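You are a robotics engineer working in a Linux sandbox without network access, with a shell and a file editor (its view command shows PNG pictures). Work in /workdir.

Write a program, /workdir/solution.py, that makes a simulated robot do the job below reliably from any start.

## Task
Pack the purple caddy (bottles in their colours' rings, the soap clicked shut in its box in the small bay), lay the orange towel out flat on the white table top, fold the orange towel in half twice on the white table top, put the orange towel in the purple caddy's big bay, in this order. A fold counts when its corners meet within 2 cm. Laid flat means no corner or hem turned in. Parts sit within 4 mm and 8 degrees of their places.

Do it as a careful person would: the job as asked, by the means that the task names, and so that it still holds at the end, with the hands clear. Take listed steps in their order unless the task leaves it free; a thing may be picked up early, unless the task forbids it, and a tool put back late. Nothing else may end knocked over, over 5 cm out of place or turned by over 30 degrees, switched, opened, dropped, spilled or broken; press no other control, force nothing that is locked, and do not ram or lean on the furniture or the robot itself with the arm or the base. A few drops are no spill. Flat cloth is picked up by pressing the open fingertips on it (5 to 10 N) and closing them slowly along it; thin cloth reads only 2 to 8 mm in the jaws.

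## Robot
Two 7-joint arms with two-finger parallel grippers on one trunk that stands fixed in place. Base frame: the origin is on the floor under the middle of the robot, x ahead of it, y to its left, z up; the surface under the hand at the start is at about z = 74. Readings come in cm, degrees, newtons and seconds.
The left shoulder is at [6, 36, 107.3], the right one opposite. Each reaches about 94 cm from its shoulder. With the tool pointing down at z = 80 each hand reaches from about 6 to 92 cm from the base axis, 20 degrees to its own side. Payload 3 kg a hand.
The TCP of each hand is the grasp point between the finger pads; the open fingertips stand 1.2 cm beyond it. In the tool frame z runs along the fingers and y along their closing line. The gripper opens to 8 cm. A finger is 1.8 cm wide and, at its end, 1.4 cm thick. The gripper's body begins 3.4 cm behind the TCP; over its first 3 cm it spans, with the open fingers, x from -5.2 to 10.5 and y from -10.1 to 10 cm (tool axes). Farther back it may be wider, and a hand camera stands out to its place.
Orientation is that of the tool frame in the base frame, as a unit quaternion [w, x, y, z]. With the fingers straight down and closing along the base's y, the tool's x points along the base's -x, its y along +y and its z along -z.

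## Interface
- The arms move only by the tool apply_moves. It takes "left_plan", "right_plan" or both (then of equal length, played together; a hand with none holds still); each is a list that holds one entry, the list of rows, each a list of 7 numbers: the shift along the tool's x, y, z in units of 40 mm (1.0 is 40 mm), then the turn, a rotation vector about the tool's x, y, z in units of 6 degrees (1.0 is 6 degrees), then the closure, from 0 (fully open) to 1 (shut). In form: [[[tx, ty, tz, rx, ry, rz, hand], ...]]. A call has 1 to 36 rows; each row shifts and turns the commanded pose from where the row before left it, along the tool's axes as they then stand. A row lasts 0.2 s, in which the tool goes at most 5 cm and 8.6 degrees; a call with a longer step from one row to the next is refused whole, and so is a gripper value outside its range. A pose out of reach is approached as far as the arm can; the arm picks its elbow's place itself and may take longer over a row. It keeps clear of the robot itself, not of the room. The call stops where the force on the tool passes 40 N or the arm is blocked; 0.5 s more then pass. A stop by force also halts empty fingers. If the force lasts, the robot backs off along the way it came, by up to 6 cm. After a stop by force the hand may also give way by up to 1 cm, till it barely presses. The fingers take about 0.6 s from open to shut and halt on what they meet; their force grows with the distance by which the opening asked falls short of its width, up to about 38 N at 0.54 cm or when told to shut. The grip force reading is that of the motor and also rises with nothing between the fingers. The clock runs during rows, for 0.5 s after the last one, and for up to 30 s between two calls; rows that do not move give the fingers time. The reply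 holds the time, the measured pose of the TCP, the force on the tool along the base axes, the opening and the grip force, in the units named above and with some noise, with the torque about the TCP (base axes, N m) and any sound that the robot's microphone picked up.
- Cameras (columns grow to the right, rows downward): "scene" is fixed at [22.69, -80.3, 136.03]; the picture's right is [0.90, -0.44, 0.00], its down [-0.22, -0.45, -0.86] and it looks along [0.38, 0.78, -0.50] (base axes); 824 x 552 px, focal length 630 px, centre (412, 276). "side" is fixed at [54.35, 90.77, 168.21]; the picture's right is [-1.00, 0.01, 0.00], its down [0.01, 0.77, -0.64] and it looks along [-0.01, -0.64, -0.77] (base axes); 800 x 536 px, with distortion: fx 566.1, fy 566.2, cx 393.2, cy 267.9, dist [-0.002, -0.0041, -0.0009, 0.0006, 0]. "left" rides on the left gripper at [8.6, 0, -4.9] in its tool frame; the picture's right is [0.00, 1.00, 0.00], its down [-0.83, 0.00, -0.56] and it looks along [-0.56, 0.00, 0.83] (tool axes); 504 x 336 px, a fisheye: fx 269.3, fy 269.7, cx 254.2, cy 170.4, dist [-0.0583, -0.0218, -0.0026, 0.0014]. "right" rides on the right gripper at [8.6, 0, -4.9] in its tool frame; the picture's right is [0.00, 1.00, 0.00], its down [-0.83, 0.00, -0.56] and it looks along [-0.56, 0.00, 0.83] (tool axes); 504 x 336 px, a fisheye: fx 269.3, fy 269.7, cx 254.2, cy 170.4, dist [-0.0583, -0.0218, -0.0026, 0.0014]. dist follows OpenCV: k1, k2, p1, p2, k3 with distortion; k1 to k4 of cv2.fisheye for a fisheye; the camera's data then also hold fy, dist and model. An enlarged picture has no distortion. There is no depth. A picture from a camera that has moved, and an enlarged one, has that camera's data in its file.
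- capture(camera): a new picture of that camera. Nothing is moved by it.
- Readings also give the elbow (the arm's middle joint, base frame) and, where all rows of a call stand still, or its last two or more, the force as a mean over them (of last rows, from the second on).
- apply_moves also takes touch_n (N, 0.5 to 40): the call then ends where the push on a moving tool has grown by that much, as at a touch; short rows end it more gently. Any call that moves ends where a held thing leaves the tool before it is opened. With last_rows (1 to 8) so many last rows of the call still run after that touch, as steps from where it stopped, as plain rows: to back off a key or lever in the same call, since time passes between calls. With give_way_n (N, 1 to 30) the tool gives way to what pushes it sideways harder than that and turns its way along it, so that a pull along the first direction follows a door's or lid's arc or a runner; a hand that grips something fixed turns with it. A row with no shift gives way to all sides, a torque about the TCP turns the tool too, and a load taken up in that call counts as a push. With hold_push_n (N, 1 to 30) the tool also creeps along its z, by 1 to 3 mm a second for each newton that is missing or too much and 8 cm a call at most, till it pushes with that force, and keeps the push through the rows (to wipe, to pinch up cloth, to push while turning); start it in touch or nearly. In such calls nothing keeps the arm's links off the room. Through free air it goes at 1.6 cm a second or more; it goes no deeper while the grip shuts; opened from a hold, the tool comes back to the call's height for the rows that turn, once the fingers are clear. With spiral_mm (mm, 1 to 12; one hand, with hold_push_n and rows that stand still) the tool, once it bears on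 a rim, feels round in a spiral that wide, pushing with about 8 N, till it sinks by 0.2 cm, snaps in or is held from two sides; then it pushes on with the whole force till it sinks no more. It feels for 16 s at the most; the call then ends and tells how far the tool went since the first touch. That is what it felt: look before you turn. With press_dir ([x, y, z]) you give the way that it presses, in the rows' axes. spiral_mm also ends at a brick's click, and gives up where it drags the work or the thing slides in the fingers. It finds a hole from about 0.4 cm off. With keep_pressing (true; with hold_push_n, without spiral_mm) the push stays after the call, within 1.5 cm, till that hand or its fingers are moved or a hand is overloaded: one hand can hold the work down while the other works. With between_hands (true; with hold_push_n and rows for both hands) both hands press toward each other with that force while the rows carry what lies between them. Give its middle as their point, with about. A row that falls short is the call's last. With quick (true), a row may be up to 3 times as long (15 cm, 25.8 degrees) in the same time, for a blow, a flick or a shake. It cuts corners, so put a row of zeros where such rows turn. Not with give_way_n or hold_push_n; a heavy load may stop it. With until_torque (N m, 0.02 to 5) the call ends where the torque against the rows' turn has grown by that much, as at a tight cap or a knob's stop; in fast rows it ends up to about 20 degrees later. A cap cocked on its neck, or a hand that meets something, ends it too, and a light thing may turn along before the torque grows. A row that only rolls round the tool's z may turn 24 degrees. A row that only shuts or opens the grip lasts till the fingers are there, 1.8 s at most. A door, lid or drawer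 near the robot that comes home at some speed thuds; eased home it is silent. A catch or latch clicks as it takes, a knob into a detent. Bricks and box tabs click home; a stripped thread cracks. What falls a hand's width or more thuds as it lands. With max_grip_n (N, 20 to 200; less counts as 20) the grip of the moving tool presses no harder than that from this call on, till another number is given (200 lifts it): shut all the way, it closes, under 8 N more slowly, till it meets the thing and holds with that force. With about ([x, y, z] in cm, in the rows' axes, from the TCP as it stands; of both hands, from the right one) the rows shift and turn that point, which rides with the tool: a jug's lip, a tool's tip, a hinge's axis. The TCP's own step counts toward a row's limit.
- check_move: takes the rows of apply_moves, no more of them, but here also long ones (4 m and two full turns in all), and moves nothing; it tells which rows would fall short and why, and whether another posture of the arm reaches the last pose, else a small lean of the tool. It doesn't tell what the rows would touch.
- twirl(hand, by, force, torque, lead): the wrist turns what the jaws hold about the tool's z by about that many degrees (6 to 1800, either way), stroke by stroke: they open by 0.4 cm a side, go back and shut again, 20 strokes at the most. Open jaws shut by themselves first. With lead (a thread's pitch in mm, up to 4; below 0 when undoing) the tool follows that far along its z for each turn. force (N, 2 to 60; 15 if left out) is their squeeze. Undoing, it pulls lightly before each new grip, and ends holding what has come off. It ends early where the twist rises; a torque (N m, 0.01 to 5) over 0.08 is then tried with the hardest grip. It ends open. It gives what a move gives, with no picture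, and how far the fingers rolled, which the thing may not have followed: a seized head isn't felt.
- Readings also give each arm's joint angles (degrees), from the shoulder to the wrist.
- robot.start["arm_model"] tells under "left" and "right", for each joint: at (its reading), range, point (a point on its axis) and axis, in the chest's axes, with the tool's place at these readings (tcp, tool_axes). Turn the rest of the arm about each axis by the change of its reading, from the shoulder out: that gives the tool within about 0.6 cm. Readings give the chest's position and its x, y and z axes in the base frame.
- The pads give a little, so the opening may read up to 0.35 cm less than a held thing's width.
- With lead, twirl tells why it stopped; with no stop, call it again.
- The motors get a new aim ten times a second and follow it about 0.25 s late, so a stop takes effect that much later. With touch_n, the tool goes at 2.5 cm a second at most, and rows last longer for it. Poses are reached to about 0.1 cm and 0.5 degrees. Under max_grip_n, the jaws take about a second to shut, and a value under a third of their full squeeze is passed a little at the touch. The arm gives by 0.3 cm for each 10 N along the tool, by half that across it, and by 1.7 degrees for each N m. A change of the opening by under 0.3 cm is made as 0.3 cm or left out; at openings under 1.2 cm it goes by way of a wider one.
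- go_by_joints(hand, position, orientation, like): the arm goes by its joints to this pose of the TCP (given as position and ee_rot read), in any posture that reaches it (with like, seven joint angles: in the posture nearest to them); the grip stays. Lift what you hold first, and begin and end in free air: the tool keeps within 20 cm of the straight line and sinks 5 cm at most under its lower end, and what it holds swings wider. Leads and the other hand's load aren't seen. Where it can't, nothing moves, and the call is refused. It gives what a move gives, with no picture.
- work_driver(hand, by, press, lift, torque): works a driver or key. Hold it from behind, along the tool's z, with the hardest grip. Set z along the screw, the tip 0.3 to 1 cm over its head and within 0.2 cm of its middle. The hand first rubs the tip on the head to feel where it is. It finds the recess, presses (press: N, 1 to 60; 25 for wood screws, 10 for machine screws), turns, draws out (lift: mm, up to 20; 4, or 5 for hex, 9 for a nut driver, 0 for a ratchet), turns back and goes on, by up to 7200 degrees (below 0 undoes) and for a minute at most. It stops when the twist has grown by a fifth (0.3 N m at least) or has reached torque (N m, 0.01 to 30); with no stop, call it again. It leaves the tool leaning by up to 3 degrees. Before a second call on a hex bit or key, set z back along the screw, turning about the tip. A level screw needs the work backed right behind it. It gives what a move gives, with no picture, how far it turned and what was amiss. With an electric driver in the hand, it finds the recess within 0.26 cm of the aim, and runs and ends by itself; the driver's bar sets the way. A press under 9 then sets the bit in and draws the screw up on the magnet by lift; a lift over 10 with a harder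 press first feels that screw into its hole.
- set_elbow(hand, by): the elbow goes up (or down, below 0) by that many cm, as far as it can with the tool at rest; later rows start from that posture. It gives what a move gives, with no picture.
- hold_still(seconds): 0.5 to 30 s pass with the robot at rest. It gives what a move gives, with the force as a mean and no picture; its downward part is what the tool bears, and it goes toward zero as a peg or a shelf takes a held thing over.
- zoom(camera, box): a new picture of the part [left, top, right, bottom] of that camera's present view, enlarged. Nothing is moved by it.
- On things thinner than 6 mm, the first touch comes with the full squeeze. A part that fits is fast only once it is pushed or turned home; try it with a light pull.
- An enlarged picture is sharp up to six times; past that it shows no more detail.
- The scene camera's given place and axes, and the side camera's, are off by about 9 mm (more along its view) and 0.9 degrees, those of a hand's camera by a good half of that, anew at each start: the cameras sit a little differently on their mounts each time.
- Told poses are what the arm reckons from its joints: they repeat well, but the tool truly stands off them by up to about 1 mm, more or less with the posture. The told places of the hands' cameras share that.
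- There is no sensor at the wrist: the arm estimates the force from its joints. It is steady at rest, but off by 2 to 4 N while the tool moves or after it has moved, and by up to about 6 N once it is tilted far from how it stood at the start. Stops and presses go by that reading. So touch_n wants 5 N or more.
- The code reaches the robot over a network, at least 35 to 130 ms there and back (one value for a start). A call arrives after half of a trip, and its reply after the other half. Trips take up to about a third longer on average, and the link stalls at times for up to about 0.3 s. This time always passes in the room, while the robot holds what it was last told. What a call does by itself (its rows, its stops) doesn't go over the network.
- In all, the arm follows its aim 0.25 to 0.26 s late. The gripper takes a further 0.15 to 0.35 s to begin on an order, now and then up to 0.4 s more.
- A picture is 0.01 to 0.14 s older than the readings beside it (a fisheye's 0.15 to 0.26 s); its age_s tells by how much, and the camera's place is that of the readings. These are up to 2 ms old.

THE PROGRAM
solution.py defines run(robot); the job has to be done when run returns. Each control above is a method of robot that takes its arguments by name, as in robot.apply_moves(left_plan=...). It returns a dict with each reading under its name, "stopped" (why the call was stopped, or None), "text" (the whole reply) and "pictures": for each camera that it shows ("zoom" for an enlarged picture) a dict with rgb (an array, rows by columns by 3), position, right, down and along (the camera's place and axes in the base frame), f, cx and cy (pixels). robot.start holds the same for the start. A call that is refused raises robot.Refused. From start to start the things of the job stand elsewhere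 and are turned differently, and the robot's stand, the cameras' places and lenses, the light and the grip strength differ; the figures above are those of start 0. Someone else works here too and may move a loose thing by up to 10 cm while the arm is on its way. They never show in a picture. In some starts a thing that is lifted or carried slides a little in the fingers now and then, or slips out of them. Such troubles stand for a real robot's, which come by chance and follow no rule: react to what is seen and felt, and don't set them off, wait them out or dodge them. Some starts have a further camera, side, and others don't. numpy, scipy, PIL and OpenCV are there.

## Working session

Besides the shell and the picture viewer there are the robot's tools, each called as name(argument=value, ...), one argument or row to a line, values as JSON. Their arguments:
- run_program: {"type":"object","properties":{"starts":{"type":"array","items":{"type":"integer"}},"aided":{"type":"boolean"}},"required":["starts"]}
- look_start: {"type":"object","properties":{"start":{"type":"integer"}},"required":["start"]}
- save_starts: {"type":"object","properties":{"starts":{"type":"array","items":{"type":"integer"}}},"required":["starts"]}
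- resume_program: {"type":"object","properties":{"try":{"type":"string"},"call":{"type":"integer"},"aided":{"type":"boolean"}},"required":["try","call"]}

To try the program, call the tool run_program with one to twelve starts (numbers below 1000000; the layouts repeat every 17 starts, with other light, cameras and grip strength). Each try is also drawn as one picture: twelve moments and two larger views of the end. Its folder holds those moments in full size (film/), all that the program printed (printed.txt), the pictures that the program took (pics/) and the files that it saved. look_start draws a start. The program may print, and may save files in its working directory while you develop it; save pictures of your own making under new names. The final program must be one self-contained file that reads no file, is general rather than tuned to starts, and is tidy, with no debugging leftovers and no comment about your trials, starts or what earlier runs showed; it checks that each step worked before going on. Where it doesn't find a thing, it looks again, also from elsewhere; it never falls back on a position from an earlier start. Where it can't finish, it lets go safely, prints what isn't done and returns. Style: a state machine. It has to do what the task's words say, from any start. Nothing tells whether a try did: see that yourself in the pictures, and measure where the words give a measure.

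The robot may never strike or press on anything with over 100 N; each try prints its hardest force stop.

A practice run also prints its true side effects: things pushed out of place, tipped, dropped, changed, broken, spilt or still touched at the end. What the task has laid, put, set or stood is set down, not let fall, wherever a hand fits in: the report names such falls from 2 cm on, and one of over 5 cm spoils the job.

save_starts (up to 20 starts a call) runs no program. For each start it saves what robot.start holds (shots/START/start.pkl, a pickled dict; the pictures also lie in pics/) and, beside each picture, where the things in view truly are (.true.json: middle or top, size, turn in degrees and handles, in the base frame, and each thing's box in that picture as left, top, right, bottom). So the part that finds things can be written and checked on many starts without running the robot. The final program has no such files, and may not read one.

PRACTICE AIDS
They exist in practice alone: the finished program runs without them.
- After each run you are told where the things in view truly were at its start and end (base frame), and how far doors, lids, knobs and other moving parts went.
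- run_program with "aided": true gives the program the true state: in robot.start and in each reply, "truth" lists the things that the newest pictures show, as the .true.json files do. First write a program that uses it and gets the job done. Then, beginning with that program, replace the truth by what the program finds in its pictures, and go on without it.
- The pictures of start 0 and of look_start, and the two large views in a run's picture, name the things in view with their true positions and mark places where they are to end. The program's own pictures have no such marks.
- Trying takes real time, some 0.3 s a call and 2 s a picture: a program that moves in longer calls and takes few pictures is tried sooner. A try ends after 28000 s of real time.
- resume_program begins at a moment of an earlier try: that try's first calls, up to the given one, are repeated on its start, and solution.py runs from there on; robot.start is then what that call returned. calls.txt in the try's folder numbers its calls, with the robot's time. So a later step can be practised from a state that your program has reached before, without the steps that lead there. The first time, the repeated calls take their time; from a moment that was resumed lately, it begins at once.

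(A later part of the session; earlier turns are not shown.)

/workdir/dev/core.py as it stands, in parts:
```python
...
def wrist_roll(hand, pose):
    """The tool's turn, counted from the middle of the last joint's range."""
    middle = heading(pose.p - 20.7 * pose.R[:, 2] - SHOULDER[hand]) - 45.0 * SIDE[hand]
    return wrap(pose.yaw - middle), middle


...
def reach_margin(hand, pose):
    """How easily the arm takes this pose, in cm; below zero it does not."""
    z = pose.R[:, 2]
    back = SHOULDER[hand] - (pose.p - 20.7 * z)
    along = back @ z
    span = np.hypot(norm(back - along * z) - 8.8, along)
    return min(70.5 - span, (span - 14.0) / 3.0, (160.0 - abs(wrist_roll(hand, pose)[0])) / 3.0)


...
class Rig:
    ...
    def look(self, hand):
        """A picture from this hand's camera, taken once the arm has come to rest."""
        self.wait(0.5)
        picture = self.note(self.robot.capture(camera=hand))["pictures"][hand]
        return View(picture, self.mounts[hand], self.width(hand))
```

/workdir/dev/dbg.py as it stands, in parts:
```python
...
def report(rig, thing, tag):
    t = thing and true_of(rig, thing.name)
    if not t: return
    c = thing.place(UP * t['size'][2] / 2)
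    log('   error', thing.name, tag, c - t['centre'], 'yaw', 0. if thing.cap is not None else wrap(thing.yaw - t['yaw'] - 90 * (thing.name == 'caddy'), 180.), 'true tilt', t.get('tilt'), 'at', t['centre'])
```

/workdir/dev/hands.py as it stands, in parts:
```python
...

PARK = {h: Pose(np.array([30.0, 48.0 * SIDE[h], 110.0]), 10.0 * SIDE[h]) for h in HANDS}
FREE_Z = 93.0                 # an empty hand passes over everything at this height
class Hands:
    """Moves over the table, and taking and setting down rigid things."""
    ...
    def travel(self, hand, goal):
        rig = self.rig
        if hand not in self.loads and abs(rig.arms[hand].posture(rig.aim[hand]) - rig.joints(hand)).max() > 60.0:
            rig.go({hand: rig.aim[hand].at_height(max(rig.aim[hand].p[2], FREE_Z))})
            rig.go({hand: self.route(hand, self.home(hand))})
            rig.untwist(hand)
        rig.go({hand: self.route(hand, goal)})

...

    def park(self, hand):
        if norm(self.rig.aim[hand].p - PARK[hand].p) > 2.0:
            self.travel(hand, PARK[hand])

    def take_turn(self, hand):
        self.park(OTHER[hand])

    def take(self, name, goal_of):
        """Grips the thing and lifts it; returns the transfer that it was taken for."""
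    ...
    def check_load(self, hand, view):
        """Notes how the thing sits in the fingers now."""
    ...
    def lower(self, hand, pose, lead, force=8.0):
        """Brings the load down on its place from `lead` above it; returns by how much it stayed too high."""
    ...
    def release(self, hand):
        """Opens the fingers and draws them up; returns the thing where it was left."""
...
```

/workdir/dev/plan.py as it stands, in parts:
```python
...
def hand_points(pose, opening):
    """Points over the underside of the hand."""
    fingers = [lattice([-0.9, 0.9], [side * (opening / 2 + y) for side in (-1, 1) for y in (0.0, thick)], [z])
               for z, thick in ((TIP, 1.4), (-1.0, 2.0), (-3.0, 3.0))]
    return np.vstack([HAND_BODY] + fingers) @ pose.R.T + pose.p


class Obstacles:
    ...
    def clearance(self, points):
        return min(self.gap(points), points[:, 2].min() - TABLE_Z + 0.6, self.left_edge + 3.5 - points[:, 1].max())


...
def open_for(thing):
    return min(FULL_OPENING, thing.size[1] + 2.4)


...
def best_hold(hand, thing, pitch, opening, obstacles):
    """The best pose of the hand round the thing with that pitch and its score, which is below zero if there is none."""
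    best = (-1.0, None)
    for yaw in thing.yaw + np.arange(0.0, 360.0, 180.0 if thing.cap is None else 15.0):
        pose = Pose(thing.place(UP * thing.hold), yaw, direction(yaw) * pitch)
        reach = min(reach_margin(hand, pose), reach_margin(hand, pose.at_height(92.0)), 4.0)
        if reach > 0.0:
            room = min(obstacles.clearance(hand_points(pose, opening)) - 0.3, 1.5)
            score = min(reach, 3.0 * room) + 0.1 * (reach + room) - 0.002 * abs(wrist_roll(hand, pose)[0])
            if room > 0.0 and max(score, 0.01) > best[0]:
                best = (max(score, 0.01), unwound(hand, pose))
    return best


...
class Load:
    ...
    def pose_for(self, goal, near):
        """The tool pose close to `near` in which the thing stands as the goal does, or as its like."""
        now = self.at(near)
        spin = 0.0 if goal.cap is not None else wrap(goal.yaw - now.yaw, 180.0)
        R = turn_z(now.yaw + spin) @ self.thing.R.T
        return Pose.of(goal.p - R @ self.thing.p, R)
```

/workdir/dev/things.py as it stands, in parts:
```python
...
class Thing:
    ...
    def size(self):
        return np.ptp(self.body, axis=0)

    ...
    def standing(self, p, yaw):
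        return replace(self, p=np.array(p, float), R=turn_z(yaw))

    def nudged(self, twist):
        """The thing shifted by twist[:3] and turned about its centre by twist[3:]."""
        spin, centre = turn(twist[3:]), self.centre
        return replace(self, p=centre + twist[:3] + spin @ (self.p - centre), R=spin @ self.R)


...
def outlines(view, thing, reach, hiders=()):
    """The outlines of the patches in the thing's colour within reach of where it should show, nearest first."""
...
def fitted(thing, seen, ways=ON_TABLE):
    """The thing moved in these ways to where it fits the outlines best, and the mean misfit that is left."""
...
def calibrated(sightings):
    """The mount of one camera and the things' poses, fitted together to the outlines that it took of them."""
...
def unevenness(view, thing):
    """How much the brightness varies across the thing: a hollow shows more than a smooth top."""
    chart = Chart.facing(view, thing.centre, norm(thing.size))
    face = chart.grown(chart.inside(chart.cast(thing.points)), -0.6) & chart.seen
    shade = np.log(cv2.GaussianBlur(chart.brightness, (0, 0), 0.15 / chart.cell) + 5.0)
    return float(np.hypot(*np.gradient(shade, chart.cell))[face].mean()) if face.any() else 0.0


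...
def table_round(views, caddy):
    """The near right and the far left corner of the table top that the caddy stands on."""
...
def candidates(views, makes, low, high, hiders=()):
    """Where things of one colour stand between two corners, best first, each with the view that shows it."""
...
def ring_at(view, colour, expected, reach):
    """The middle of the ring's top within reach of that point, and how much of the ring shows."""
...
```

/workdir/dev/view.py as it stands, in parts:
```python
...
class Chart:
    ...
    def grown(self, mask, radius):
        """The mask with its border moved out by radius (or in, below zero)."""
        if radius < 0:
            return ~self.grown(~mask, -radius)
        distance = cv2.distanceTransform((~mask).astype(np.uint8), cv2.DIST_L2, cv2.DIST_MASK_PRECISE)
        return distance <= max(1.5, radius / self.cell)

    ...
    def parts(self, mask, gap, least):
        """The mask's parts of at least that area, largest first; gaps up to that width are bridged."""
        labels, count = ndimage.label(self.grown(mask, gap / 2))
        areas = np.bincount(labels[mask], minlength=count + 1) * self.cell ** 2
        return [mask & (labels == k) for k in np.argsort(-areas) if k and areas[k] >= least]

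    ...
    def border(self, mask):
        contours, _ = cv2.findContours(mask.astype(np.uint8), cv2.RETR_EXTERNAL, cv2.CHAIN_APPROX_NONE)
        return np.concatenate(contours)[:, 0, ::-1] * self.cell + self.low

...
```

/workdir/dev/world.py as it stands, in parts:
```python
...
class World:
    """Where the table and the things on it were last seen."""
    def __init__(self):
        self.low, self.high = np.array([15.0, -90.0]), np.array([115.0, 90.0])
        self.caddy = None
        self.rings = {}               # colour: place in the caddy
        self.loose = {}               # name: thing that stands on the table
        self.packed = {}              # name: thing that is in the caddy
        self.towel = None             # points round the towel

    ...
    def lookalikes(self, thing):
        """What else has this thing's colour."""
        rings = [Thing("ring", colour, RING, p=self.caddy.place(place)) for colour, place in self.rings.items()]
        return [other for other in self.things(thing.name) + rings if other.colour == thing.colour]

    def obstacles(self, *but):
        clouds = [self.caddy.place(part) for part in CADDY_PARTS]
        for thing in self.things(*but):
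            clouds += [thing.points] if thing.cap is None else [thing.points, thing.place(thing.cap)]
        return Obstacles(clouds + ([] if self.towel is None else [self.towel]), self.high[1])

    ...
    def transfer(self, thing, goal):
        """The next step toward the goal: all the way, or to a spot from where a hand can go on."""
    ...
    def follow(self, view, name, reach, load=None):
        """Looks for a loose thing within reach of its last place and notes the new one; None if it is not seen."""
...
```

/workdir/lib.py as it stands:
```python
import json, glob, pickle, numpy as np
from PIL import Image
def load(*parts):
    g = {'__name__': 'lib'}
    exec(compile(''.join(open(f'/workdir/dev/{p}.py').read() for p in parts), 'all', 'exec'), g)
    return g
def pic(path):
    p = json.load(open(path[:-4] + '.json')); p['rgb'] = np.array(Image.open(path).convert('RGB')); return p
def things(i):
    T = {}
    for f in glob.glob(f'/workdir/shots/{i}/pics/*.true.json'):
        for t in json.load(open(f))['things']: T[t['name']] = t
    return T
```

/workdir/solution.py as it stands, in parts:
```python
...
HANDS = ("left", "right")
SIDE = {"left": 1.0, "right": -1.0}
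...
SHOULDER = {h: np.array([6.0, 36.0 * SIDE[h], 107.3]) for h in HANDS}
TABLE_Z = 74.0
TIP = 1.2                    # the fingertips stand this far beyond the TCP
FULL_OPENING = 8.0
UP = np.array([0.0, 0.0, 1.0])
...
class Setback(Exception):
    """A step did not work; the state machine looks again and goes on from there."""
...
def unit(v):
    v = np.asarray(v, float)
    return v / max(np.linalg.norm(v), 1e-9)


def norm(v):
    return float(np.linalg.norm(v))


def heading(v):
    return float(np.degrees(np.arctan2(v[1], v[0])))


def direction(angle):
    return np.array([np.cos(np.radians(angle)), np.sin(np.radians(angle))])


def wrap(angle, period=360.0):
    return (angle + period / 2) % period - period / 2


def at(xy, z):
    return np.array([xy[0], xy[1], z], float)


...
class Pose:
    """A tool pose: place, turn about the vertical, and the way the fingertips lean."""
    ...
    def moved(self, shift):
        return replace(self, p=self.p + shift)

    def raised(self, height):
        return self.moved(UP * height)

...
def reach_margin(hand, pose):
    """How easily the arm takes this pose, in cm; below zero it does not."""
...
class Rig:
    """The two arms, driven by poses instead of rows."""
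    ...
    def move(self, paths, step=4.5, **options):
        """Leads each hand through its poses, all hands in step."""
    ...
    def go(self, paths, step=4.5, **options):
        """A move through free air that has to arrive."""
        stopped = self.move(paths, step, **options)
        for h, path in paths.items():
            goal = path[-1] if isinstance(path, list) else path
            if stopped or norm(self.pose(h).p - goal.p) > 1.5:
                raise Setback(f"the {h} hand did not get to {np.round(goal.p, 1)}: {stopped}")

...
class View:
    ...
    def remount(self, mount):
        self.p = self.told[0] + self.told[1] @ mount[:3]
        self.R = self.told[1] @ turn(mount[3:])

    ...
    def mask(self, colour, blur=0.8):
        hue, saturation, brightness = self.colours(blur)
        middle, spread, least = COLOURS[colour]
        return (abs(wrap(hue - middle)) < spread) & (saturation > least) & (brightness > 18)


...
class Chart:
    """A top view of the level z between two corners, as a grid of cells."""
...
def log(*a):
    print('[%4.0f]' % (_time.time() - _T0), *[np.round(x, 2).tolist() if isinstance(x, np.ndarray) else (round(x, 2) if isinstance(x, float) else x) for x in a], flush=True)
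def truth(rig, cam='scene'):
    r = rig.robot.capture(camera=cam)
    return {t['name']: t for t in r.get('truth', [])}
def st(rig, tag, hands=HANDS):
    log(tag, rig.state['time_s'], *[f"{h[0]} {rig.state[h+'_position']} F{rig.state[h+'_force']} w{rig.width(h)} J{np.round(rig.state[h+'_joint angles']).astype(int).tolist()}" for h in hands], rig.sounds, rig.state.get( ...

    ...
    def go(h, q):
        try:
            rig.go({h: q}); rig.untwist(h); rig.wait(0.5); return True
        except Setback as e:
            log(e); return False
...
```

```bash
cd /workdir && cat > dev/survey.py <<'E'


# ------------------------------------------------------------- looking round

class Survey:
    """Finds the table and what is on it with the cameras on the hands."""

    def __init__(self, rig, world, hands):
        self.rig, self.world, self.hands = rig, world, hands

    def overview(self, hand, x, y):
        self.hands.travel(hand, Pose(np.array([x, y, 112.0]), 0.0, np.array([-12.0, 0.0])))
        return self.rig.look(hand)

    def sweep(self, hand, y):
        return [self.overview(hand, x, y) for x in (43.0, 63.0)]

    def find_caddy(self, views):
        """Notes the caddy, the way round that it stands and which ring is where."""
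        world, best = self.world, 0.3
        for caddy, _ in candidates(views, [CADDY], world.low, world.high)[:2]:
            for flip in (0.0, 180.0):
                caddy = caddy.nudged(np.r_[np.zeros(5), flip])
                for places in (RING_PLACES, RING_PLACES[::-1]):
                    rings = {bottle.colour: place for bottle, place in zip(BOTTLES, places)}
                    shown = np.mean([max(ring_at(view, colour, caddy.place(place + UP * RING_HEIGHT), 2.0)[1]
                                         for view in views) for colour, place in rings.items()])
                    log('  caddy', caddy.p, caddy.yaw, 'rings', shown)  # DBG
                    if shown > best:
                        best, world.caddy, world.rings = shown, caddy, rings
        return world.caddy is not None

    def find_loose(self, views, makes):
        """Notes where these things stand; returns those that the views do not show."""
        world = self.world
        for make in makes:
            world.loose.pop(make.name, None)
        for colour in {make.colour for make in makes}:
            wanted = [make for make in makes if make.colour == colour]
            found = candidates(views, wanted, world.low, world.high, world.lookalikes(wanted[0]))[:len(wanted)]
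            if len(found) == len(wanted):
                found.sort(key=lambda entry: -unevenness(entry[1], entry[0]))
                log('  found', colour, [(thing.p, thing.yaw, unevenness(view, thing)) for thing, view in found])  # DBG
                for make, (thing, _) in zip(wanted, found):
                    world.loose[make.name] = make.standing(thing.p, thing.yaw)
        return [make for make in makes if make.name not in world.loose]

    def find_towel(self, views):
        """Notes the room that the towel takes up."""
        charts = [Chart(view, self.world.low, self.world.high, 0.4, UP * (TABLE_Z + 1.5)) for view in views]
        patches = [(chart, part) for chart in charts for part in chart.parts(chart.mask("orange"), 5.0, 60.0)[:1]]
        whole = [(chart, part) for chart, part in patches if not (chart.grown(part, 1.0) & ~chart.seen).any()]
        if patches:
            borders = [chart.border(part) for chart, part in (whole[:1] or patches)]
            self.world.towel = np.array([at(xy, TABLE_Z + 9.5) for xy in np.vstack(borders)])

    def calibrate(self, hand, views, middle):
        """Views the place from several sides to learn how the camera sits on the hand; returns the things refitted."""
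        world, side = self.world, SIDE[hand]
        spoke = middle[:2] - SHOULDER[hand][:2]
        middle = SHOULDER[hand][:2] + unit(spoke) * np.clip(norm(spoke), 42.0, 66.0)
        for yaw, shift, z in ((75.0, -7.0, 96.0), (-85.0, 2.0, 102.0), (-170.0, -3.0, 95.0)):
            xy = np.minimum(middle + [0.0, shift], [np.inf, world.high[1] - 12.0])
            self.hands.travel(hand, Pose(at(xy, z), heading(spoke) + side * yaw))
            views.append(self.rig.look(hand))
        things = [world.caddy] + list(world.loose.values())
        sightings = {thing: [outline for view in views for outline in outlines(view, thing, 3.0, world.lookalikes(thing))[:1]]
                     for thing in things}
        self.rig.mounts[hand], things, misfit = calibrated({thing: seen for thing, seen in sightings.items() if seen})
        for view in views:
            view.remount(self.rig.mounts[hand])
        log('mount', hand, self.rig.mounts[hand], 'misfit', misfit, [len(s) for s in sightings.values()])  # DBG
        if misfit > 0.08:
            raise Setback(f"the views of the {hand} camera do not agree")
        return {thing.name: thing for thing in things}

    def first_look(self):
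        rig, world = self.rig, self.world
        lanes = {"left": rig.aim["left"].p[1] - 8.0, "right": rig.aim["right"].p[1] - 15.0}
        views = {hand: self.sweep(hand, lanes[hand]) for hand in HANDS}
        for shift in (-20.0, -40.0, None):
            if self.find_caddy(views["right"] + views["left"]):
                break
            if shift is None:
                raise Setback("the caddy is not to be seen")
            views["right"] += self.sweep("right", max(lanes["right"] + shift, -65.0))
        world.low, world.high = table_round(views["left"] + views["right"], world.caddy)
        makes = BOTTLES + [SOAP, BOX, LID]
        if self.find_loose(views["left"] + views["right"], makes):
            self.search(makes)
        self.find_towel(views["right"] + views["left"])
        self.hands.take_turn("right")
        world.caddy = self.calibrate("right", views["right"], world.caddy.place([-10.0, 0.0, 0.0]))[CADDY.name]
        self.hands.take_turn("left")
        middle = np.mean([thing.p for thing in world.loose.values()], axis=0)
        found = self.calibrate("left", views["left"], middle)
        world.loose.update({name: thing for name, thing in found.items() if name in world.loose})
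        world.low, world.high = table_round(views["left"] + views["right"], world.caddy)
        log('table', world.low - world.caddy.p[:2], world.high - world.caddy.p[:2], world.rings)  # DBG

    def search(self, makes):
        """Looks over the table, lane by lane, till all these things are found."""
        world, views = self.world, []
        for hand, y in (("left", world.high[1] - 20.0), ("right", world.caddy.p[1] + 22.0),
                        ("left", world.high[1] - 32.0), ("right", world.caddy.p[1])):
            self.hands.take_turn(hand)
            views += self.sweep(hand, y)
            missing = self.find_loose(views, makes)
            if not missing:
                return
        raise Setback("not to be seen: " + ", ".join(make.name for make in missing))
E
cat > dev/packing.py <<'E'


# ------------------------------------------------------------------ packing

class Packing:
    """The steps that fill the caddy."""

    def __init__(self, rig, world, hands):
        self.rig, self.world, self.hands = rig, world, hands

    def bring(self, name):
        """Carries a loose thing to its goal, by way of a stop on the table if no hand spans the distance.
        Returns the hand that set it down and the thing as it was left."""
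        world, hands = self.world, self.hands
        for _ in range(4):
            thing = world.loose[name]
            plan = hands.take(name, lambda: world.goal(thing))
            if norm(plan.goal.p - world.goal(thing).p) < 1.0:
                self.seat(plan)
                return plan.hand, hands.release(plan.hand)
            hands.travel(plan.hand, plan.put.raised(4.0))
            hands.check_load(plan.hand, self.rig.look(plan.hand))
            hands.lower(plan.hand, hands.loads[plan.hand].pose_for(plan.goal, plan.put), 1.0, 6.0)
            world.loose[name] = hands.release(plan.hand)
        raise Setback(f"the {name} does not get nearer to its place")

    def seat(self, plan):
        """Lines the load up with its place, as one picture shows both, and lowers it there."""
        rig, world, hands, hand = self.rig, self.world, self.hands, plan.hand
        thing, pose = plan.goal, plan.put
        ahead, rise = (-6.0, 19.0) if thing.name == BOX.name else (3.0, 11.0)
        depth = RING_HEIGHT if thing.cap is not None else {BOX.name: 2.7, SOAP.name: 2.4, LID.name: 0.4}[thing.name]
        for _ in range(3):
            lookout = pose.moved(at(direction(pose.yaw) * ahead, rise))
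            hands.travel(hand, lookout if reach_margin(hand, lookout) > 0.5 else pose.raised(rise + 4.0))
            view = rig.look(hand)
            if self.find_place(view, thing, hands.check_load(hand, view)) > 1.0:
                pose = hands.loads[hand].pose_for(world.goal(thing), pose)
                continue
            pose = hands.loads[hand].pose_for(world.goal(thing), pose)
            high = hands.lower(hand, pose.raised(0.4 * (thing.name == SOAP.name)), depth + 0.6)
            log('   stays high by', high)  # DBG
            if high < 0.7:
                return
        raise Setback(f"the {thing.name} does not go into its place")

    def find_place(self, view, thing, load):
        """Notes where the thing's place is in this view; returns how far that is from where it was thought to be."""
        world = self.world
        before = world.goal(thing).p
        if thing.cap is not None:
            top = before + UP * RING_HEIGHT
            found, shown = ring_at(view, thing.colour, top, 1.0)
            log('   ring', found - top, shown)  # DBG
            if shown < 0.4:
                raise Setback(f"the {thing.colour} ring is not where it was")
            world.caddy = world.caddy.nudged(np.r_[found - top, np.zeros(3)])
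            report(self.rig, world.caddy, 'by ring')  # DBG
        elif thing.name == BOX.name:
            seen = outlines(view, world.caddy, 3.0, [load] + list(world.things()))[:1]
            caddy, misfit = fitted(world.caddy, seen, ON_TABLE * [1.0, 1.0, 0.03]) if seen else (None, 1.0)
            log('   caddy', seen and len(seen[0].normals), misfit, caddy and caddy.p - world.caddy.p)  # DBG
            if misfit > 0.12 or norm(caddy.p - world.caddy.p) > 1.0:
                raise Setback("the caddy is not where it was")
            world.caddy = caddy
            report(self.rig, world.caddy, 'by corner')  # DBG
        elif world.follow(view, BOX.name, 12.0, load) is None:
            raise Setback("the soap box is not where it was")
        else: report(self.rig, world.loose[BOX.name], 'as target')  # DBG
        return norm(world.goal(thing).p - before)

    def off_place(self, hand, thing):
        """How far the thing, as this hand's camera shows it, is from its goal."""
        goal = self.world.goal(thing)
        seen = outlines(self.rig.look(hand), goal, 1.5, [] if thing.name == LID.name else self.world.lookalikes(thing))[:1]
        if not seen:
            return np.inf
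        found, misfit = fitted(goal, seen)
        log('   placed', thing.name, len(seen[0].normals), misfit, found.p - goal.p, wrap(found.yaw - goal.yaw))  # DBG
        report(self.rig, found, 'placed'); report(self.rig, goal, 'goal')  # DBG
        return norm(found.p - goal.p)

    def bottle(self, bottle):
        hand, _ = self.bring(bottle.name)
        self.off_place(hand, bottle)
        self.world.packed[bottle.name] = bottle

    def soap(self):
        hand, _ = self.bring(SOAP.name)
        self.off_place(hand, SOAP)

    def lid(self):
        rig, world = self.rig, self.world
        hand, lid = self.bring(LID.name)
        self.off_place(hand, LID)
        top = Pose(at(lid.p, TABLE_Z + SHUT_BOX.size[2] + TIP), rig.aim[hand].yaw)
        rig.opening[hand] = 1.0
        rig.sounds = ""
        rig.go({hand: top.raised(1.5)})
        rig.move({hand: top.raised(-1.5)}, 0.2, touch_n=30.0)
        st(rig, 'pressed', [hand])  # DBG
        rig.opening[hand] = FULL_OPENING
        rig.go({hand: top.raised(8.0)})
        box = world.loose[BOX.name]
        world.loose[BOX.name] = SHUT_BOX.standing(box.p, box.yaw)

    def box(self):
        hand, _ = self.bring(BOX.name)
        self.off_place(hand, SHUT_BOX)
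        self.world.packed[BOX.name] = SHUT_BOX
E
cat > dev/x_run.py <<'E'

def run(robot):
    rig, world = Rig(robot), World()
    hands = Hands(rig, world); survey = Survey(rig, world, hands); packing = Packing(rig, world, hands)
    try:
        survey.first_look()
        rig.state['truth'] = robot.start.get('truth')
        for t in [world.caddy] + list(world.loose.values()): report(rig, t, 'survey')
        for b in BOTTLES: packing.bottle(b)
        packing.soap(); packing.lid(); packing.box()
        for h in HANDS: hands.park(h)
        log('ALL DONE')
    except Setback as e:
        st(rig, 'SETBACK ' + str(e))
        for c in ('left', 'right', 'scene'): log(truth(rig, c))
E
cat > build.sh <<'E'
#!/bin/bash
# usage: build.sh part...   (development build with logging)
cd /workdir; f=""; for p in "$@"; do f="$f dev/$p.py"; done
cat $f > solution.py && python3 -m py_compile solution.py && wc -l solution.py
E
chmod +x build.sh; ./build.sh core view things plan world hands survey packing dbg x_run
cat > /tmp/t4.py <<'E'
import sys,time; sys.path.insert(0,'/workdir')
from lib import *
g=load('core','view','things','plan','world','dbg'); globals().update(g)
N={'rinse bottle':BOTTLES[0],'shampoo bottle':BOTTLES[1],'soap bar':SOAP,'soap box':BOX,'soap box lid':LID}
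np.set_printoptions(precision=0,suppress=True,linewidth=200)
for i in range(17):
    T=things(i); w=World(); C=np.array(T['bath caddy']['centre'][:2])
    w.caddy=CADDY.standing(at(C,74),0); w.low=C+[-24.5,-13.5]; w.high=C+[45,78.5]; w.rings={'green':RING_PLACES[0],'red':RING_PLACES[1]}
    w.loose={N[n].name:N[n].standing(at(T[n]['centre'],74),T[n]['yaw']) for n in N}
    w.towel=np.array([at(np.array(T['orange towel']['centre'][:2])+d,83.5) for d in ([-9,-11],[9,-13],[9,11],[-9,13])])
    out=[]; t0=time.time()
    for name in ('red bottle','green bottle','soap','lid','soap box'):
        s=name[:3]+name[-1]+':'
        for k in range(4):
            th=w.loose[name]; goal=w.goal(th)
            try: p=w.transfer(th,goal)
            except Setback as e: s+=' FAIL'; break
            s+=' %s%d(%.1f)'%(p.hand[0],p.pitch,p.score)
            if p.goal is goal: break
            s+=str(p.goal.p[:2]); w.loose[name]=p.goal
        w.loose.pop(name)
        if 'bottle' in name: w.packed[name]=th
        if name=='lid': b=w.loose['soap box']; w.loose['soap box']=SHUT_BOX.standing(b.p,b.yaw)
        out.append(s)
    print(i,*out,'t%.1f'%(time.time()-t0),sep='  ')
E
python3 /tmp/t4.py
```

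```text
1202 solution.py
0  rede: l0(5.4)  gree: l10(4.1)  soap: l0(4.9)  lidd: l0(5.2)  soax: l0(2.1)  t0.4
1  rede: r10(4.4)  gree: r-20(4.2)  soap: l0(5.3)  lidd: l-10(2.4)  soax: l0(1.2)  t0.4
2  rede: r-10(4.8)  gree: l20(4.2)  soap: l0(4.3)  lidd: l0(4.3)  soax: l0(2.0)  t0.4
3  rede: r0(5.4)  gree: r20(4.0)  soap: l0(5.4)  lidd: l30(-1.3)  soax: l0(5.4)[54. 14.] r0(1.8)  t1.7
4  rede: r0(5.4)  gree: r-20(4.2)  soap: l-40(1.3)  lidd: l0(3.3)  soax: l0(1.0)  t0.4
5  rede: r0(5.4)  gree: r-20(4.2)  soap: l0(5.4)  lidd: l0(5.1)  soax: l0(1.1)  t0.4
6  rede: l0(5.3)[50. -2.] r0(5.3)  gree: l30(3.6)  soap: l10(4.5)  lidd: FAIL  soax: l0(2.1)  t1.1
7  rede: l20(4.2)  gree: l20(4.2)  soap: l0(5.4)  lidd: FAIL  soax: l0(2.1)  t0.9
8  rede: l0(5.3)[44. -0.] r0(5.3)  gree: r-20(4.2)  soap: l0(5.3)  lidd: l0(5.2)  soax: l0(1.9)  t0.7
9  rede: l10(4.8)  gree: l20(4.3)  soap: l0(5.4)  lidd: l-40(-0.7)  soax: l0(2.1)  t0.9
10  rede: r0(5.2)  gree: r-10(3.0)  soap: r0(5.4)  lidd: l0(5.2)  soax: r0(1.6)  t0.4
11  rede: r-10(4.8)  gree: l20(4.3)  soap: FAIL  lidd: l0(4.9)  soax: l0(2.0)  t1.3
12  rede: r0(5.4)  gree: r-20(4.0)  soap: l0(5.4)  lidd: FAIL  soax: l0(1.9)  t1.0
13  rede: r0(5.4)  gree: r-10(4.0)  soap: l0(5.3)  lidd: l0(5.3)  soax: l0(1.1)  t0.4
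14  rede: r-10(4.7)  gree: r-20(4.0)  soap: FAIL  lidd: l10(0.4)  soax: l0(2.1)  t1.9
15  rede: r-20(4.2)  gree: l-30(3.4)  soap: l0(5.4)  lidd: l0(5.3)  soax: l0(2.1)  t0.5
16  rede: l-40(2.8)  gree: r-20(4.2)  soap: l0(5.3)  lidd: l0(5.3)  soax: l0(2.1)  t0.3
```

```bash
cd /workdir && python3 - <<'E'
import re
def sub(f,a,b,n=1):
    s=open(f).read(); assert a in s,(f,a); open(f,'w').write(s.replace(a,b))
sub('dev/plan.py','thing.size[1] + 2.4','thing.size[1] + 1.7')
sub('dev/plan.py','''            room = min(obstacles.clearance(hand_points(pose, opening)) - 0.3, 1.5)
            score = min(reach, 3.0 * room) + 0.1 * (reach + room)''','''            room = min(obstacles.clearance(hand_points(pose, opening)) - 0.2, 1.5)
            score = min(reach, 9.0 * room) + 0.1 * (reach + room)''')
sub('dev/world.py','self.towel = None             # points round the towel','self.towel = []               # clouds of points round the towel')
sub('dev/world.py','clouds + ([] if self.towel is None else [self.towel])','clouds + self.towel')
sub('dev/survey.py','''            borders = [chart.border(part) for chart, part in (whole[:1] or patches)]
            self.world.towel = np.array([at(xy, TABLE_Z + 9.5) for xy in np.vstack(borders)])''','''            border = np.vstack([chart.border(part) for chart, part in (whole[:1] or patches)])
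            core = (border + border.mean(axis=0)) / 2
            self.world.towel = [np.array([at(xy, TABLE_Z + z) for xy in ring]) for ring, z in ((border, 4.5), (core, 9.5))]''')
sub('dev/hands.py','''PARK = {h: Pose(np.array([30.0, 48.0 * SIDE[h], 110.0]), 10.0 * SIDE[h]) for h in HANDS}''','''GATE = {h: Pose(np.array([30.0, 48.0 * SIDE[h], 110.0]), 10.0 * SIDE[h]) for h in HANDS}
PARK = {h: Pose(np.array([18.0, 70.0 * SIDE[h], 110.0]), 30.0 * SIDE[h]) for h in HANDS}''')
sub('dev/hands.py','''        rig = self.rig
        if hand not in self.loads and abs''','''        rig = self.rig
        if self.parked(hand):
            rig.go({hand: GATE[hand]})
        if hand not in self.loads and abs''')
sub('dev/hands.py','''    def park(self, hand):
        if norm(self.rig.aim[hand].p - PARK[hand].p) > 2.0:
            self.travel(hand, PARK[hand])
''','''    def parked(self, hand):
        return norm(self.rig.aim[hand].p - PARK[hand].p) < 10.0

    def park(self, hand):
        if not self.parked(hand):
            self.travel(hand, GATE[hand])
            self.rig.go({hand: PARK[hand]})
''')
sub('/tmp/t4.py',"w.towel=np.array([at(np.array(T['orange towel']['centre'][:2])+d,83.5) for d in ([-9,-11],[9,-13],[9,11],[-9,13])])","w.towel=[np.array([at(np.array(T['orange towel']['centre'][:2])+np.array(d)*k,z) for d in ([-9,-11],[9,-13],[9,11],[-9,13])]) for k,z in ((1,78.5),(.5,83.5))]")
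E
python3 /tmp/t4.py; ./build.sh core view things plan world hands survey packing dbg x_run
```

```text
0  rede: l0(5.4)  gree: l10(4.6)  soap: l0(5.3)  lidd: l0(5.3)  soax: l0(5.3)  t0.4
1  rede: r10(4.4)  gree: r-10(4.8)  soap: l0(5.3)  lidd: l0(5.3)  soax: l10(3.4)  t0.4
2  rede: r-10(4.8)  gree: r-10(4.3)  soap: l0(5.3)  lidd: l0(5.3)  soax: l0(5.3)  t0.5
3  rede: r0(5.4)  gree: r20(4.0)  soap: l0(5.4)  lidd: l-40(-0.8)[54. -2.] l0(5.4)  soax: l0(5.4)[54. -2.] r0(5.1)  t1.1
4  rede: r0(5.4)  gree: r-10(4.8)  soap: l0(5.3)  lidd: l0(5.3)  soax: l10(3.4)  t0.5
5  rede: r0(5.4)  gree: r-10(4.8)  soap: l0(5.4)  lidd: l0(5.3)  soax: l10(3.4)  t0.5
6  rede: l0(5.5)[50. -2.] r0(5.4)  gree: l30(3.6)  soap: l10(4.8)  lidd: l0(5.3)  soax: l0(5.0)  t0.7
7  rede: l20(4.2)  gree: l10(4.8)  soap: l0(5.4)  lidd: l0(5.3)  soax: l0(5.3)  t0.3
8  rede: l0(5.4)[44. -0.] r0(5.4)  gree: r-10(4.8)  soap: l0(5.3)  lidd: l0(5.3)  soax: l10(3.5)  t0.8
9  rede: l10(4.8)  gree: l10(4.8)  soap: l0(5.4)  lidd: l0(5.3)  soax: l0(5.3)  t0.4
10  rede: r0(5.2)  gree: r0(3.6)  soap: r0(5.4)  lidd: l0(5.3)  soax: r0(2.2)  t0.5
11  rede: r-10(4.8)  gree: l20(4.3)  soap: r0(5.3)  lidd: l0(4.9)  soax: l0(4.9)  t0.5
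12  rede: r0(5.4)  gree: r-20(4.0)  soap: l0(5.4)  lidd: l0(3.0)  soax: l10(3.5)  t0.4
13  rede: r0(5.4)  gree: r-10(4.6)  soap: l0(5.3)  lidd: l0(5.3)  soax: l10(3.4)  t0.5
14  rede: r-10(4.7)  gree: r-20(4.0)  soap: l0(5.3)  lidd: l0(5.3)  soax: l0(5.3)  t0.5
15  rede: r-20(4.2)  gree: l-30(3.4)  soap: l0(5.4)  lidd: l0(5.4)  soax: l0(5.3)  t0.5
16  rede: l-40(2.8)  gree: r-10(4.2)  soap: l0(5.3)  lidd: l0(5.3)  soax: l0(5.3)  t0.4
1210 solution.py
```

```bash
cd /workdir && python3 - <<'E'
def sub(f,a,b,n=1):
    s=open(f).read(); assert a in s,(f,a); open(f,'w').write(s.replace(a,b))
sub('dev/core.py','''    return min(70.5 - span, (span - 14.0) / 3.0, (160.0 - abs(wrist_roll(hand, pose)[0])) / 3.0)''','''    across_trunk = -SIDE[hand] * heading(-back)
    return min(70.5 - span, (span - 14.0) / 3.0, (68.0 - across_trunk) / 2.0, (160.0 - abs(wrist_roll(hand, pose)[0])) / 3.0)''')
E
python3 /tmp/t4.py; ./build.sh core view things plan world hands survey packing dbg x_run
```

```text
0  rede: l0(4.9)  gree: l10(4.6)  soap: l0(5.3)  lidd: l0(5.3)  soax: l0(5.3)  t0.4
1  rede: r10(4.4)  gree: r-10(4.8)  soap: l0(5.3)  lidd: l0(5.3)  soax: l10(3.4)  t0.5
2  rede: r30(3.5)  gree: r-10(4.2)  soap: l0(5.3)  lidd: l0(5.3)  soax: l10(2.6)  t0.4
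3  rede: r0(5.4)  gree: r20(4.0)  soap: l0(5.4)  lidd: l-40(-0.8)[54. -2.] l0(5.4)  soax: l0(5.4)[54. -2.] r0(5.1)  t1.1
4  rede: r0(5.4)  gree: r-10(4.6)  soap: l0(5.3)  lidd: l0(5.3)  soax: l10(3.4)  t0.5
5  rede: r10(4.4)  gree: r-10(4.8)  soap: l0(5.4)  lidd: l0(5.3)  soax: l10(3.4)  t0.5
6  rede: l0(5.5)[50. -2.] r0(5.4)  gree: l30(3.6)  soap: l10(4.8)  lidd: l0(5.3)  soax: l0(5.0)  t0.8
7  rede: l20(4.2)  gree: l10(4.8)  soap: l0(5.4)  lidd: l0(5.3)  soax: l0(5.3)  t0.3
8  rede: l0(5.4)[44. -0.] r0(5.4)  gree: r-10(4.8)  soap: l0(5.3)  lidd: l0(5.3)  soax: l10(3.5)  t0.8
9  rede: l10(4.3)  gree: l10(4.8)  soap: l0(5.4)  lidd: l0(5.3)  soax: l0(5.3)  t0.4
10  rede: r0(5.2)  gree: r-30(3.4)  soap: r0(5.4)  lidd: l0(5.3)  soax: r0(2.2)  t0.4
11  rede: r-10(4.8)  gree: r-10(4.2)  soap: l0(4.9)  lidd: l0(4.9)  soax: r0(3.5)  t0.5
12  rede: r0(5.4)  gree: r20(4.0)  soap: l0(5.4)  lidd: l0(3.0)  soax: l10(3.5)  t0.5
13  rede: r0(5.4)  gree: r10(4.6)  soap: l0(5.3)  lidd: l0(5.3)  soax: l10(3.4)  t0.5
14  rede: r-10(4.6)  gree: l20(3.8)  soap: l0(5.3)  lidd: l0(5.3)  soax: l0(3.6)  t0.5
15  rede: r20(4.0)  gree: r-40(2.6)  soap: l0(5.4)  lidd: l0(5.4)  soax: r10(0.7)  t0.4
16  rede: l0(5.5)[68. -0.] r-10(4.8)  gree: r-30(3.4)  soap: l0(5.3)  lidd: l0(5.3)  soax: r0(3.9)  t0.8
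1211 solution.py
```

run_program(
  starts=[0,3,15],
  aided=true,
)

```text
start 0: the program ran to its end; ended at 193 s after 113 calls; force stops 0; side effects: bc lid is still touched; picture: runs/024_start0/film.png
truly, at the start (base frame, cm): soap box middle [48.9, 44.8, 75.8], turned 101.0 degrees; soap bar middle [59.1, 49.7, 75.7], turned 12.0 degrees; shampoo bottle middle [39.5, 53.9, 79.5], turned -143.0 degrees; rinse bottle middle [40.2, 32.2, 79.5], turned 154.0 degrees; soap box lid middle [60.2, 36.6, 75.3], turned 179.0 degrees; orange towel middle [62.9, 10.8, 76.5], its own corners [[58.4, 23.5, 75.6], [63.6, 11.7, 74.3], [70.8, -1.9, 74.3], [59.1, 18.1, 79.2]], 24% lying open; white table top top [68.5, 12.5, 74.0], turned -90.0 degrees; purple caddy's big bay top [61.4, -20.0, 74.5], turned -90.0 degrees; bath caddy middle [58.0, -20.0, 76.9], turned -90.0 degrees
truly, at the end (base frame, cm): soap box middle [48.9, 44.8, 75.8], turned 101.0 degrees; soap bar middle [48.8, 45.0, 76.9], turned -80.0 degrees; shampoo bottle middle [41.9, -21.4, 80.0], turned 39.0 degrees; rinse bottle middle [41.8, -27.7, 80.0], turned 101.0 degrees; soap box lid middle [49.3, 42.1, 89.3], turned 101.0 degrees; orange towel middle [62.9, 10.8, 76.5], its own corners [[58.4, 23.5, 75.6], [63.6, 11.7, 74.3], [70.8, -1.9, 74.3], [59.1, 18.1, 79.2]], 24% lying open; white table top top [68.5, 12.5, 74.0], turned -90.0 degrees; purple caddy's big bay top [61.6, -19.7, 74.5], turned -90.0 degrees
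truly, parts that move: floor fan vanes turns from 0 (shut) to 180 (open) degrees: 0 at the start, 0 to 0 on the way, 0 at the end
, 75.8], 'size': [8.2, 5.0, 3.6], 'yaw': 101.0, 'tilt': 0, 'foot_top_z': [74.0, 77.6]}, 'soap bar': {'name': 'soap bar', 'centre': [48.8, 45.0, 76.9], 'size': [6.6, 3.6, 3.4], 'yaw': -80.0, 'tilt': 0, 'foot_top_z': [75.2, 78.6]}, 'shampoo bottle': {'name': 'shampoo bottle', 'centre': [41.9, -21.4, 80.0], 'size': [4.0, 4.0, 11.0], 'yaw': 39.0, 'tilt': 0, 'foot_top_z': [74.5, 85.5]}, 'rinse bottle': {'name': 'rinse bottle', 'centre': [41.8, -27.7, 80.0], 'size': [4.0, 4.0, 11.0], 'yaw': 101.0, 'tilt': 0, 'foot_top_z': [74.5, 85.5]}, 'soap box lid': {'name': 'soap box lid', 'centre': [49.3, 42.1, 89.3], 'size': [8.9, 5.7, 2.6], 'yaw': 101.0, 'tilt': 0, 'foot_top_z': [87.9, 90.6]}, 'orange towel': {'name': 'orange towel', 'centre': [62.9, 10.8, 76.5], 'corners': [[58.4, 23.5, 75.6], [58.0, 0.0, 75.3], [70.8, -1.9, 74.3], [70.5, 19.2, 75.9]], 'top_z': 82.3, 'own_corners': [[58.4, 23.5, 75.6], [63.6, 11.7, 74.3], [70.8, -1.9, 74.3], [59.1, 18.1, 79.2]], 'lies_open': 0.24}, 'white table top': {'name': 'white table top', 'top': [68.5, 12.5, 74.0], 'size': [92.0, 69.0], 'yaw': -90.0}, "purple caddy's big bay": {'name': "purple caddy's big bay", 'top': [61.6, -19.7, 74.5], 'size': [22.2, 32.4], 'yaw': -90.0}}
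[ 180] {'soap box': {'name': 'soap box', 'centre': [48.9, 44.8, 75.8], 'size': [8.2, 5.0, 3.6], 'yaw': 101.0, 'tilt': 0, 'foot_top_z': [74.0, 77.6]}, 'soap bar': {'name': 'soap bar', 'centre': [48.8, 45.0, 76.9], 'size': [6.6, 3.6, 3.4], 'yaw': -80.0, 'tilt': 0, 'foot_top_z': [75.2, 78.6]}, 'shampoo bottle': {'name': 'shampoo bottle', 'centre': [41.9, -21.4, 80.0], 'size': [4.0, 4.0, 11.0], 'yaw': 39.0, 'tilt': 0, 'foot_top_z': [74.5, 85.5]}, 'rinse bottle': {'name': 'rinse bottle', 'centre': [41.8, -27.7, 80.0], 'size': [4.0, 4.0, 11.0], 'yaw': 101.0, 'tilt': 0, 'foot_top_z': [74.5, 85.5]}, 'soap box lid': {'name': 'soap box lid', 'centre': [49.3, 42.1, 89.3], 'size': [8.9, 5.7, 2.6], 'yaw': 101.0, 'tilt': 0, 'foot_top_z': [87.9, 90.6]}, 'orange towel': {'name': 'orange towel', 'centre': [62.9, 10.8, 76.5], 'corners': [[58.4, 23.5, 75.6], [58.0, 0.0, 75.3], [70.8, -1.9, 74.3], [70.5, 19.2, 75.9]], 'top_z': 82.3, 'own_corners': [[58.4, 23.5, 75.6], [63.6, 11.7, 74.3], [70.8, -1.9, 74.3], [59.1, 18.1, 79.2]], 'lies_open': 0.24}, 'white table top': {'name': 'white table top', 'top': [68.5, 12.5, 74.0], 'size': [92.0, 69.0], 'yaw': -90.0}, "purple caddy's big bay": {'name': "purple caddy's big bay", 'top': [61.6, -19.7, 74.5], 'size': [22.2, 32.4], 'yaw': -90.0}}

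start 3: the program ran to its end; ended at 242 s after 140 calls; force stops 0; side effects: bc lid is still touched; picture: runs/024_start3/film.png
truly, at the start (base frame, cm): soap box middle [73.4, 23.1, 75.8], turned -35.0 degrees; soap bar middle [58.6, 8.7, 75.7], turned -72.0 degrees; shampoo bottle middle [54.7, 26.7, 79.5], turned -95.0 degrees; rinse bottle middle [56.0, 16.6, 79.5], turned 175.0 degrees; soap box lid middle [85.7, 10.8, 75.3], turned 31.0 degrees; orange towel middle [78.3, -13.0, 76.5], its own corners [[72.3, -1.7, 76.2], [79.3, -12.3, 74.3], [87.0, -24.9, 74.3], [73.7, -5.2, 78.3]], 23% lying open; purple caddy's big bay top [76.4, -45.0, 74.5], turned -90.0 degrees; bath caddy middle [73.0, -45.0, 76.9], turned -90.0 degrees
truly, at the end (base frame, cm): soap box middle [73.5, 23.2, 75.8], turned -35.0 degrees; soap bar middle [73.3, 23.2, 76.9], turned -34.0 degrees; shampoo bottle middle [56.3, -46.8, 80.0], turned 113.0 degrees; rinse bottle middle [56.4, -53.1, 80.0], turned 110.0 degrees; soap box lid middle [75.6, 21.5, 89.4], turned 145.0 degrees; orange towel middle [78.3, -13.0, 76.5], its own corners [[72.3, -1.7, 76.2], [79.3, -12.3, 74.3], [87.0, -24.9, 74.3], [73.7, -5.2, 78.3]], 23% lying open; white table top top [83.5, -12.5, 74.0], turned -90.0 degrees; purple caddy's big bay top [76.2, -45.0, 74.5], turned -90.0 degrees; floor fan vanes middle [83.8, 56.9, 99.0], turned to 0.0 degrees (shut 0.0, open 180.0)
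truly, parts that move: floor fan vanes turns from 0 (shut) to 180 (open) degrees: 0 at the start, 0 to 0 on the way, 0 at the end
e': {'name': 'rinse bottle', 'centre': [56.4, -53.1, 80.0], 'size': [4.0, 4.0, 11.0], 'yaw': 110.0, 'tilt': 0, 'foot_top_z': [74.5, 85.5]}, 'soap box lid': {'name': 'soap box lid', 'centre': [75.6, 21.5, 89.4], 'size': [8.9, 5.7, 2.6], 'yaw': 145.0, 'tilt': 0, 'foot_top_z': [88.1, 90.7]}, 'orange towel': {'name': 'orange towel', 'centre': [78.3, -13.0, 76.5], 'corners': [[72.3, -1.7, 76.2], [76.7, -24.1, 76.0], [87.0, -24.9, 74.3], [84.4, -3.9, 75.7]], 'top_z': 81.2, 'own_corners': [[72.3, -1.7, 76.2], [79.3, -12.3, 74.3], [87.0, -24.9, 74.3], [73.7, -5.2, 78.3]], 'lies_open': 0.23}, 'white table top': {'name': 'white table top', 'top': [83.5, -12.5, 74.0], 'size': [92.0, 69.0], 'yaw': -90.0}, "purple caddy's big bay": {'name': "purple caddy's big bay", 'top': [76.2, -45.0, 74.5], 'size': [22.2, 32.4], 'yaw': -90.0}, 'floor fan vanes': {'name': 'floor fan vanes', 'centre': [83.8, 56.9, 99.0], 'moves': 'turns', 'axis': [0.87, -0.5, 0.0], 'pivot': [86.1, 55.5, 99.0], 'now': 0.0, 'shut_open': [0.0, 180.0]}}
[ 245] {'soap box': {'name': 'soap box', 'centre': [73.5, 23.2, 75.8], 'size': [8.2, 5.0, 3.6], 'yaw': -35.0, 'tilt': 0, 'foot_top_z': [74.0, 77.6]}, 'soap bar': {'name': 'soap bar', 'centre': [73.3, 23.2, 76.9], 'size': [6.6, 3.6, 3.4], 'yaw': -34.0, 'tilt': 0, 'foot_top_z': [75.2, 78.6]}, 'shampoo bottle': {'name': 'shampoo bottle', 'centre': [56.3, -46.8, 80.0], 'size': [4.0, 4.0, 11.0], 'yaw': 113.0, 'tilt': 0, 'foot_top_z': [74.5, 85.5]}, 'rinse bottle': {'name': 'rinse bottle', 'centre': [56.4, -53.1, 80.0], 'size': [4.0, 4.0, 11.0], 'yaw': 110.0, 'tilt': 0, 'foot_top_z': [74.5, 85.5]}, 'soap box lid': {'name': 'soap box lid', 'centre':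 [75.6, 21.5, 89.4], 'size': [8.9, 5.7, 2.6], 'yaw': 145.0, 'tilt': 0, 'foot_top_z': [88.1, 90.7]}, 'orange towel': {'name': 'orange towel', 'centre': [78.3, -13.0, 76.5], 'corners': [[72.3, -1.7, 76.2], [76.7, -24.1, 76.0], [87.0, -24.9, 74.3], [84.4, -3.9, 75.7]], 'top_z': 81.2, 'own_corners': [[72.3, -1.7, 76.2], [79.3, -12.3, 74.3], [87.0, -24.9, 74.3], [73.7, -5.2, 78.3]], 'lies_open': 0.23}, 'white table top': {'name': 'white table top', 'top': [83.5, -12.5, 74.0], 'size': [92.0, 69.0], 'yaw': -90.0}, "purple caddy's big bay": {'name': "purple caddy's big bay", 'top': [76.2, -45.0, 74.5], 'size': [22.2, 32.4], 'yaw': -90.0}, 'floor fan vanes': {'name': 'floor fan vanes', 'centre': [83.8, 56.9, 99.0], 'moves': 'turns', 'axis': [0.87, -0.5, 0.0], 'pivot': [86.1, 55.5, 99.0], 'now': 0.0, 'shut_open': [0.0, 180.0]}}

start 15: the program ran to its end; ended at 142 s after 75 calls; force stops 0; side effects: bc shampoo is still touched; picture: runs/024_start15/film.png
truly, at the start (base frame, cm): soap box middle [51.3, 28.7, 75.8], turned -12.0 degrees; soap bar middle [67.0, 23.4, 75.7], turned 162.0 degrees; shampoo bottle middle [27.6, 28.4, 79.5], turned 68.0 degrees; rinse bottle middle [29.6, 18.4, 79.5], turned -133.0 degrees; soap box lid middle [57.6, 16.2, 75.3], turned -97.0 degrees; orange towel middle [46.7, -7.3, 76.3], its own corners [[46.5, 5.0, 75.7], [47.6, -6.4, 74.3], [49.7, -22.5, 75.0], [46.2, 2.1, 77.8]], 25% lying open; white table top top [58.5, -7.5, 74.0], turned -90.0 degrees; purple caddy's big bay top [51.4, -40.0, 74.5], turned -90.0 degrees; floor fan vanes middle [58.8, 61.8, 99.0], turned to 0.0 degrees (shut 0.0, open 180.0); bath caddy middle [48.0, -40.0, 76.9], turned -90.0 degrees
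truly, at the end (base frame, cm): soap box middle [51.3, 28.7, 75.8], turned -12.0 degrees; soap bar middle [67.0, 23.4, 75.7], turned 162.0 degrees; shampoo bottle middle [33.9, -40.0, 91.0], turned 144.0 degrees; rinse bottle middle [31.6, -48.1, 80.0], turned -153.0 degrees; soap box lid middle [57.6, 16.2, 75.3], turned -97.0 degrees; orange towel middle [46.7, -7.3, 76.3], its own corners [[46.5, 5.0, 75.7], [47.6, -6.4, 74.3], [49.7, -22.5, 75.0], [46.2, 2.1, 77.8]], 25% lying open; white table top top [58.5, -7.5, 74.0], turned -90.0 degrees; purple caddy's big bay top [51.4, -40.0, 74.5], turned -90.0 degrees; bath caddy middle [48.0, -40.0, 76.9], turned -90.0 degrees; floor fan vanes middle [58.8, 61.8, 99.0], turned to 0.0 degrees (shut 0.0, open 180.0)
truly, parts that move: floor fan vanes turns from 0 (shut) to 180 (open) degrees: 0 at the start, 0 to 0 on the way, 0 at the end
}, 'orange towel': {'name': 'orange towel', 'centre': [46.7, -7.3, 76.3], 'corners': [[38.8, -15.1, 75.8], [49.7, -22.5, 75.0], [56.1, -2.1, 76.1], [46.5, 5.0, 75.7]], 'top_z': 80.7, 'own_corners': [[46.5, 5.0, 75.7], [47.6, -6.4, 74.3], [49.7, -22.5, 75.0], [46.2, 2.1, 77.8]], 'lies_open': 0.25}, 'white table top': {'name': 'white table top', 'top': [58.5, -7.5, 74.0], 'size': [92.0, 69.0], 'yaw': -90.0}, "purple caddy's big bay": {'name': "purple caddy's big bay", 'top': [51.4, -40.0, 74.5], 'size': [22.2, 32.4], 'yaw': -90.0}, 'bath caddy': {'name': 'bath caddy', 'centre': [48.0, -40.0, 76.9], 'size': [23.0, 40.0, 5.8], 'yaw': -90.0, 'tilt': 0, 'foot_top_z': [74.0, 79.8]}, 'floor fan vanes': {'name': 'floor fan vanes', 'centre': [58.8, 61.8, 99.0], 'moves': 'turns', 'axis': [0.87, -0.5, 0.0], 'pivot': [61.1, 60.5, 99.0], 'now': 0.0, 'shut_open': [0.0, 180.0]}}
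[ 137] {'soap box': {'name': 'soap box', 'centre': [51.3, 28.7, 75.8], 'size': [8.2, 5.0, 3.6], 'yaw': -12.0, 'tilt': 0, 'foot_top_z': [74.0, 77.6]}, 'soap bar': {'name': 'soap bar', 'centre': [67.0, 23.4, 75.7], 'size': [6.6, 3.6, 3.4], 'yaw': 162.0, 'tilt': 0, 'foot_top_z': [74.0, 77.4]}, 'shampoo bottle': {'name': 'shampoo bottle', 'centre': [33.9, -40.0, 91.0], 'size': [4.0, 4.0, 11.0], 'yaw': 144.0, 'tilt': 0, 'foot_top_z': [85.5, 96.5]}, 'rinse bottle': {'name': 'rinse bottle', 'centre': [31.6, -48.1, 80.0], 'size': [4.0, 4.0, 11.0], 'yaw': -153.0, 'tilt': 0, 'foot_top_z': [74.5, 85.5]}, 'soap box lid': {'name': 'soap box lid', 'centre': [57.6, 16.2, 75.3], 'size': [8.9, 5.7, 2.6], 'yaw': -97.0, 'tilt': 0, 'foot_top_z': [74.0, 76.6]}, 'orange towel': {'name': 'orange towel', 'centre': [46.7, -7.3, 76.3], 'corners': [[38.8, -15.1, 75.8], [49.7, -22.5, 75.0], [56.1, -2.1, 76.1], [46.5, 5.0, 75.7]], 'top_z': 80.7, 'own_corners': [[46.5, 5.0, 75.7], [47.6, -6.4, 74.3], [49.7, -22.5, 75.0], [46.2, 2.1, 77.8]], 'lies_open': 0.25}, 'white table top': {'name': 'white table top', 'top': [58.5, -7.5, 74.0], 'size': [92.0, 69.0], 'yaw': -90.0}, "purple caddy's big bay": {'name': "purple caddy's big bay", 'top': [51.4, -40.0, 74.5], 'size': [22.2, 32.4], 'yaw': -90.0}, 'bath caddy': {'name': 'bath caddy', 'centre': [48.0, -40.0, 76.9], 'size': [23.0, 40.0, 5.8], 'yaw': -90.0, 'tilt': 0, 'foot_top_z': [74.0, 79.8]}, 'floor fan vanes': {'name': 'floor fan vanes', 'centre': [58.8, 61.8, 99.0], 'moves': 'turns', 'axis': [0.87, -0.5, 0.0], 'pivot': [61.1, 60.5, 99.0], 'now': 0.0, 'shut_open': [0.0, 180.0]}}
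```

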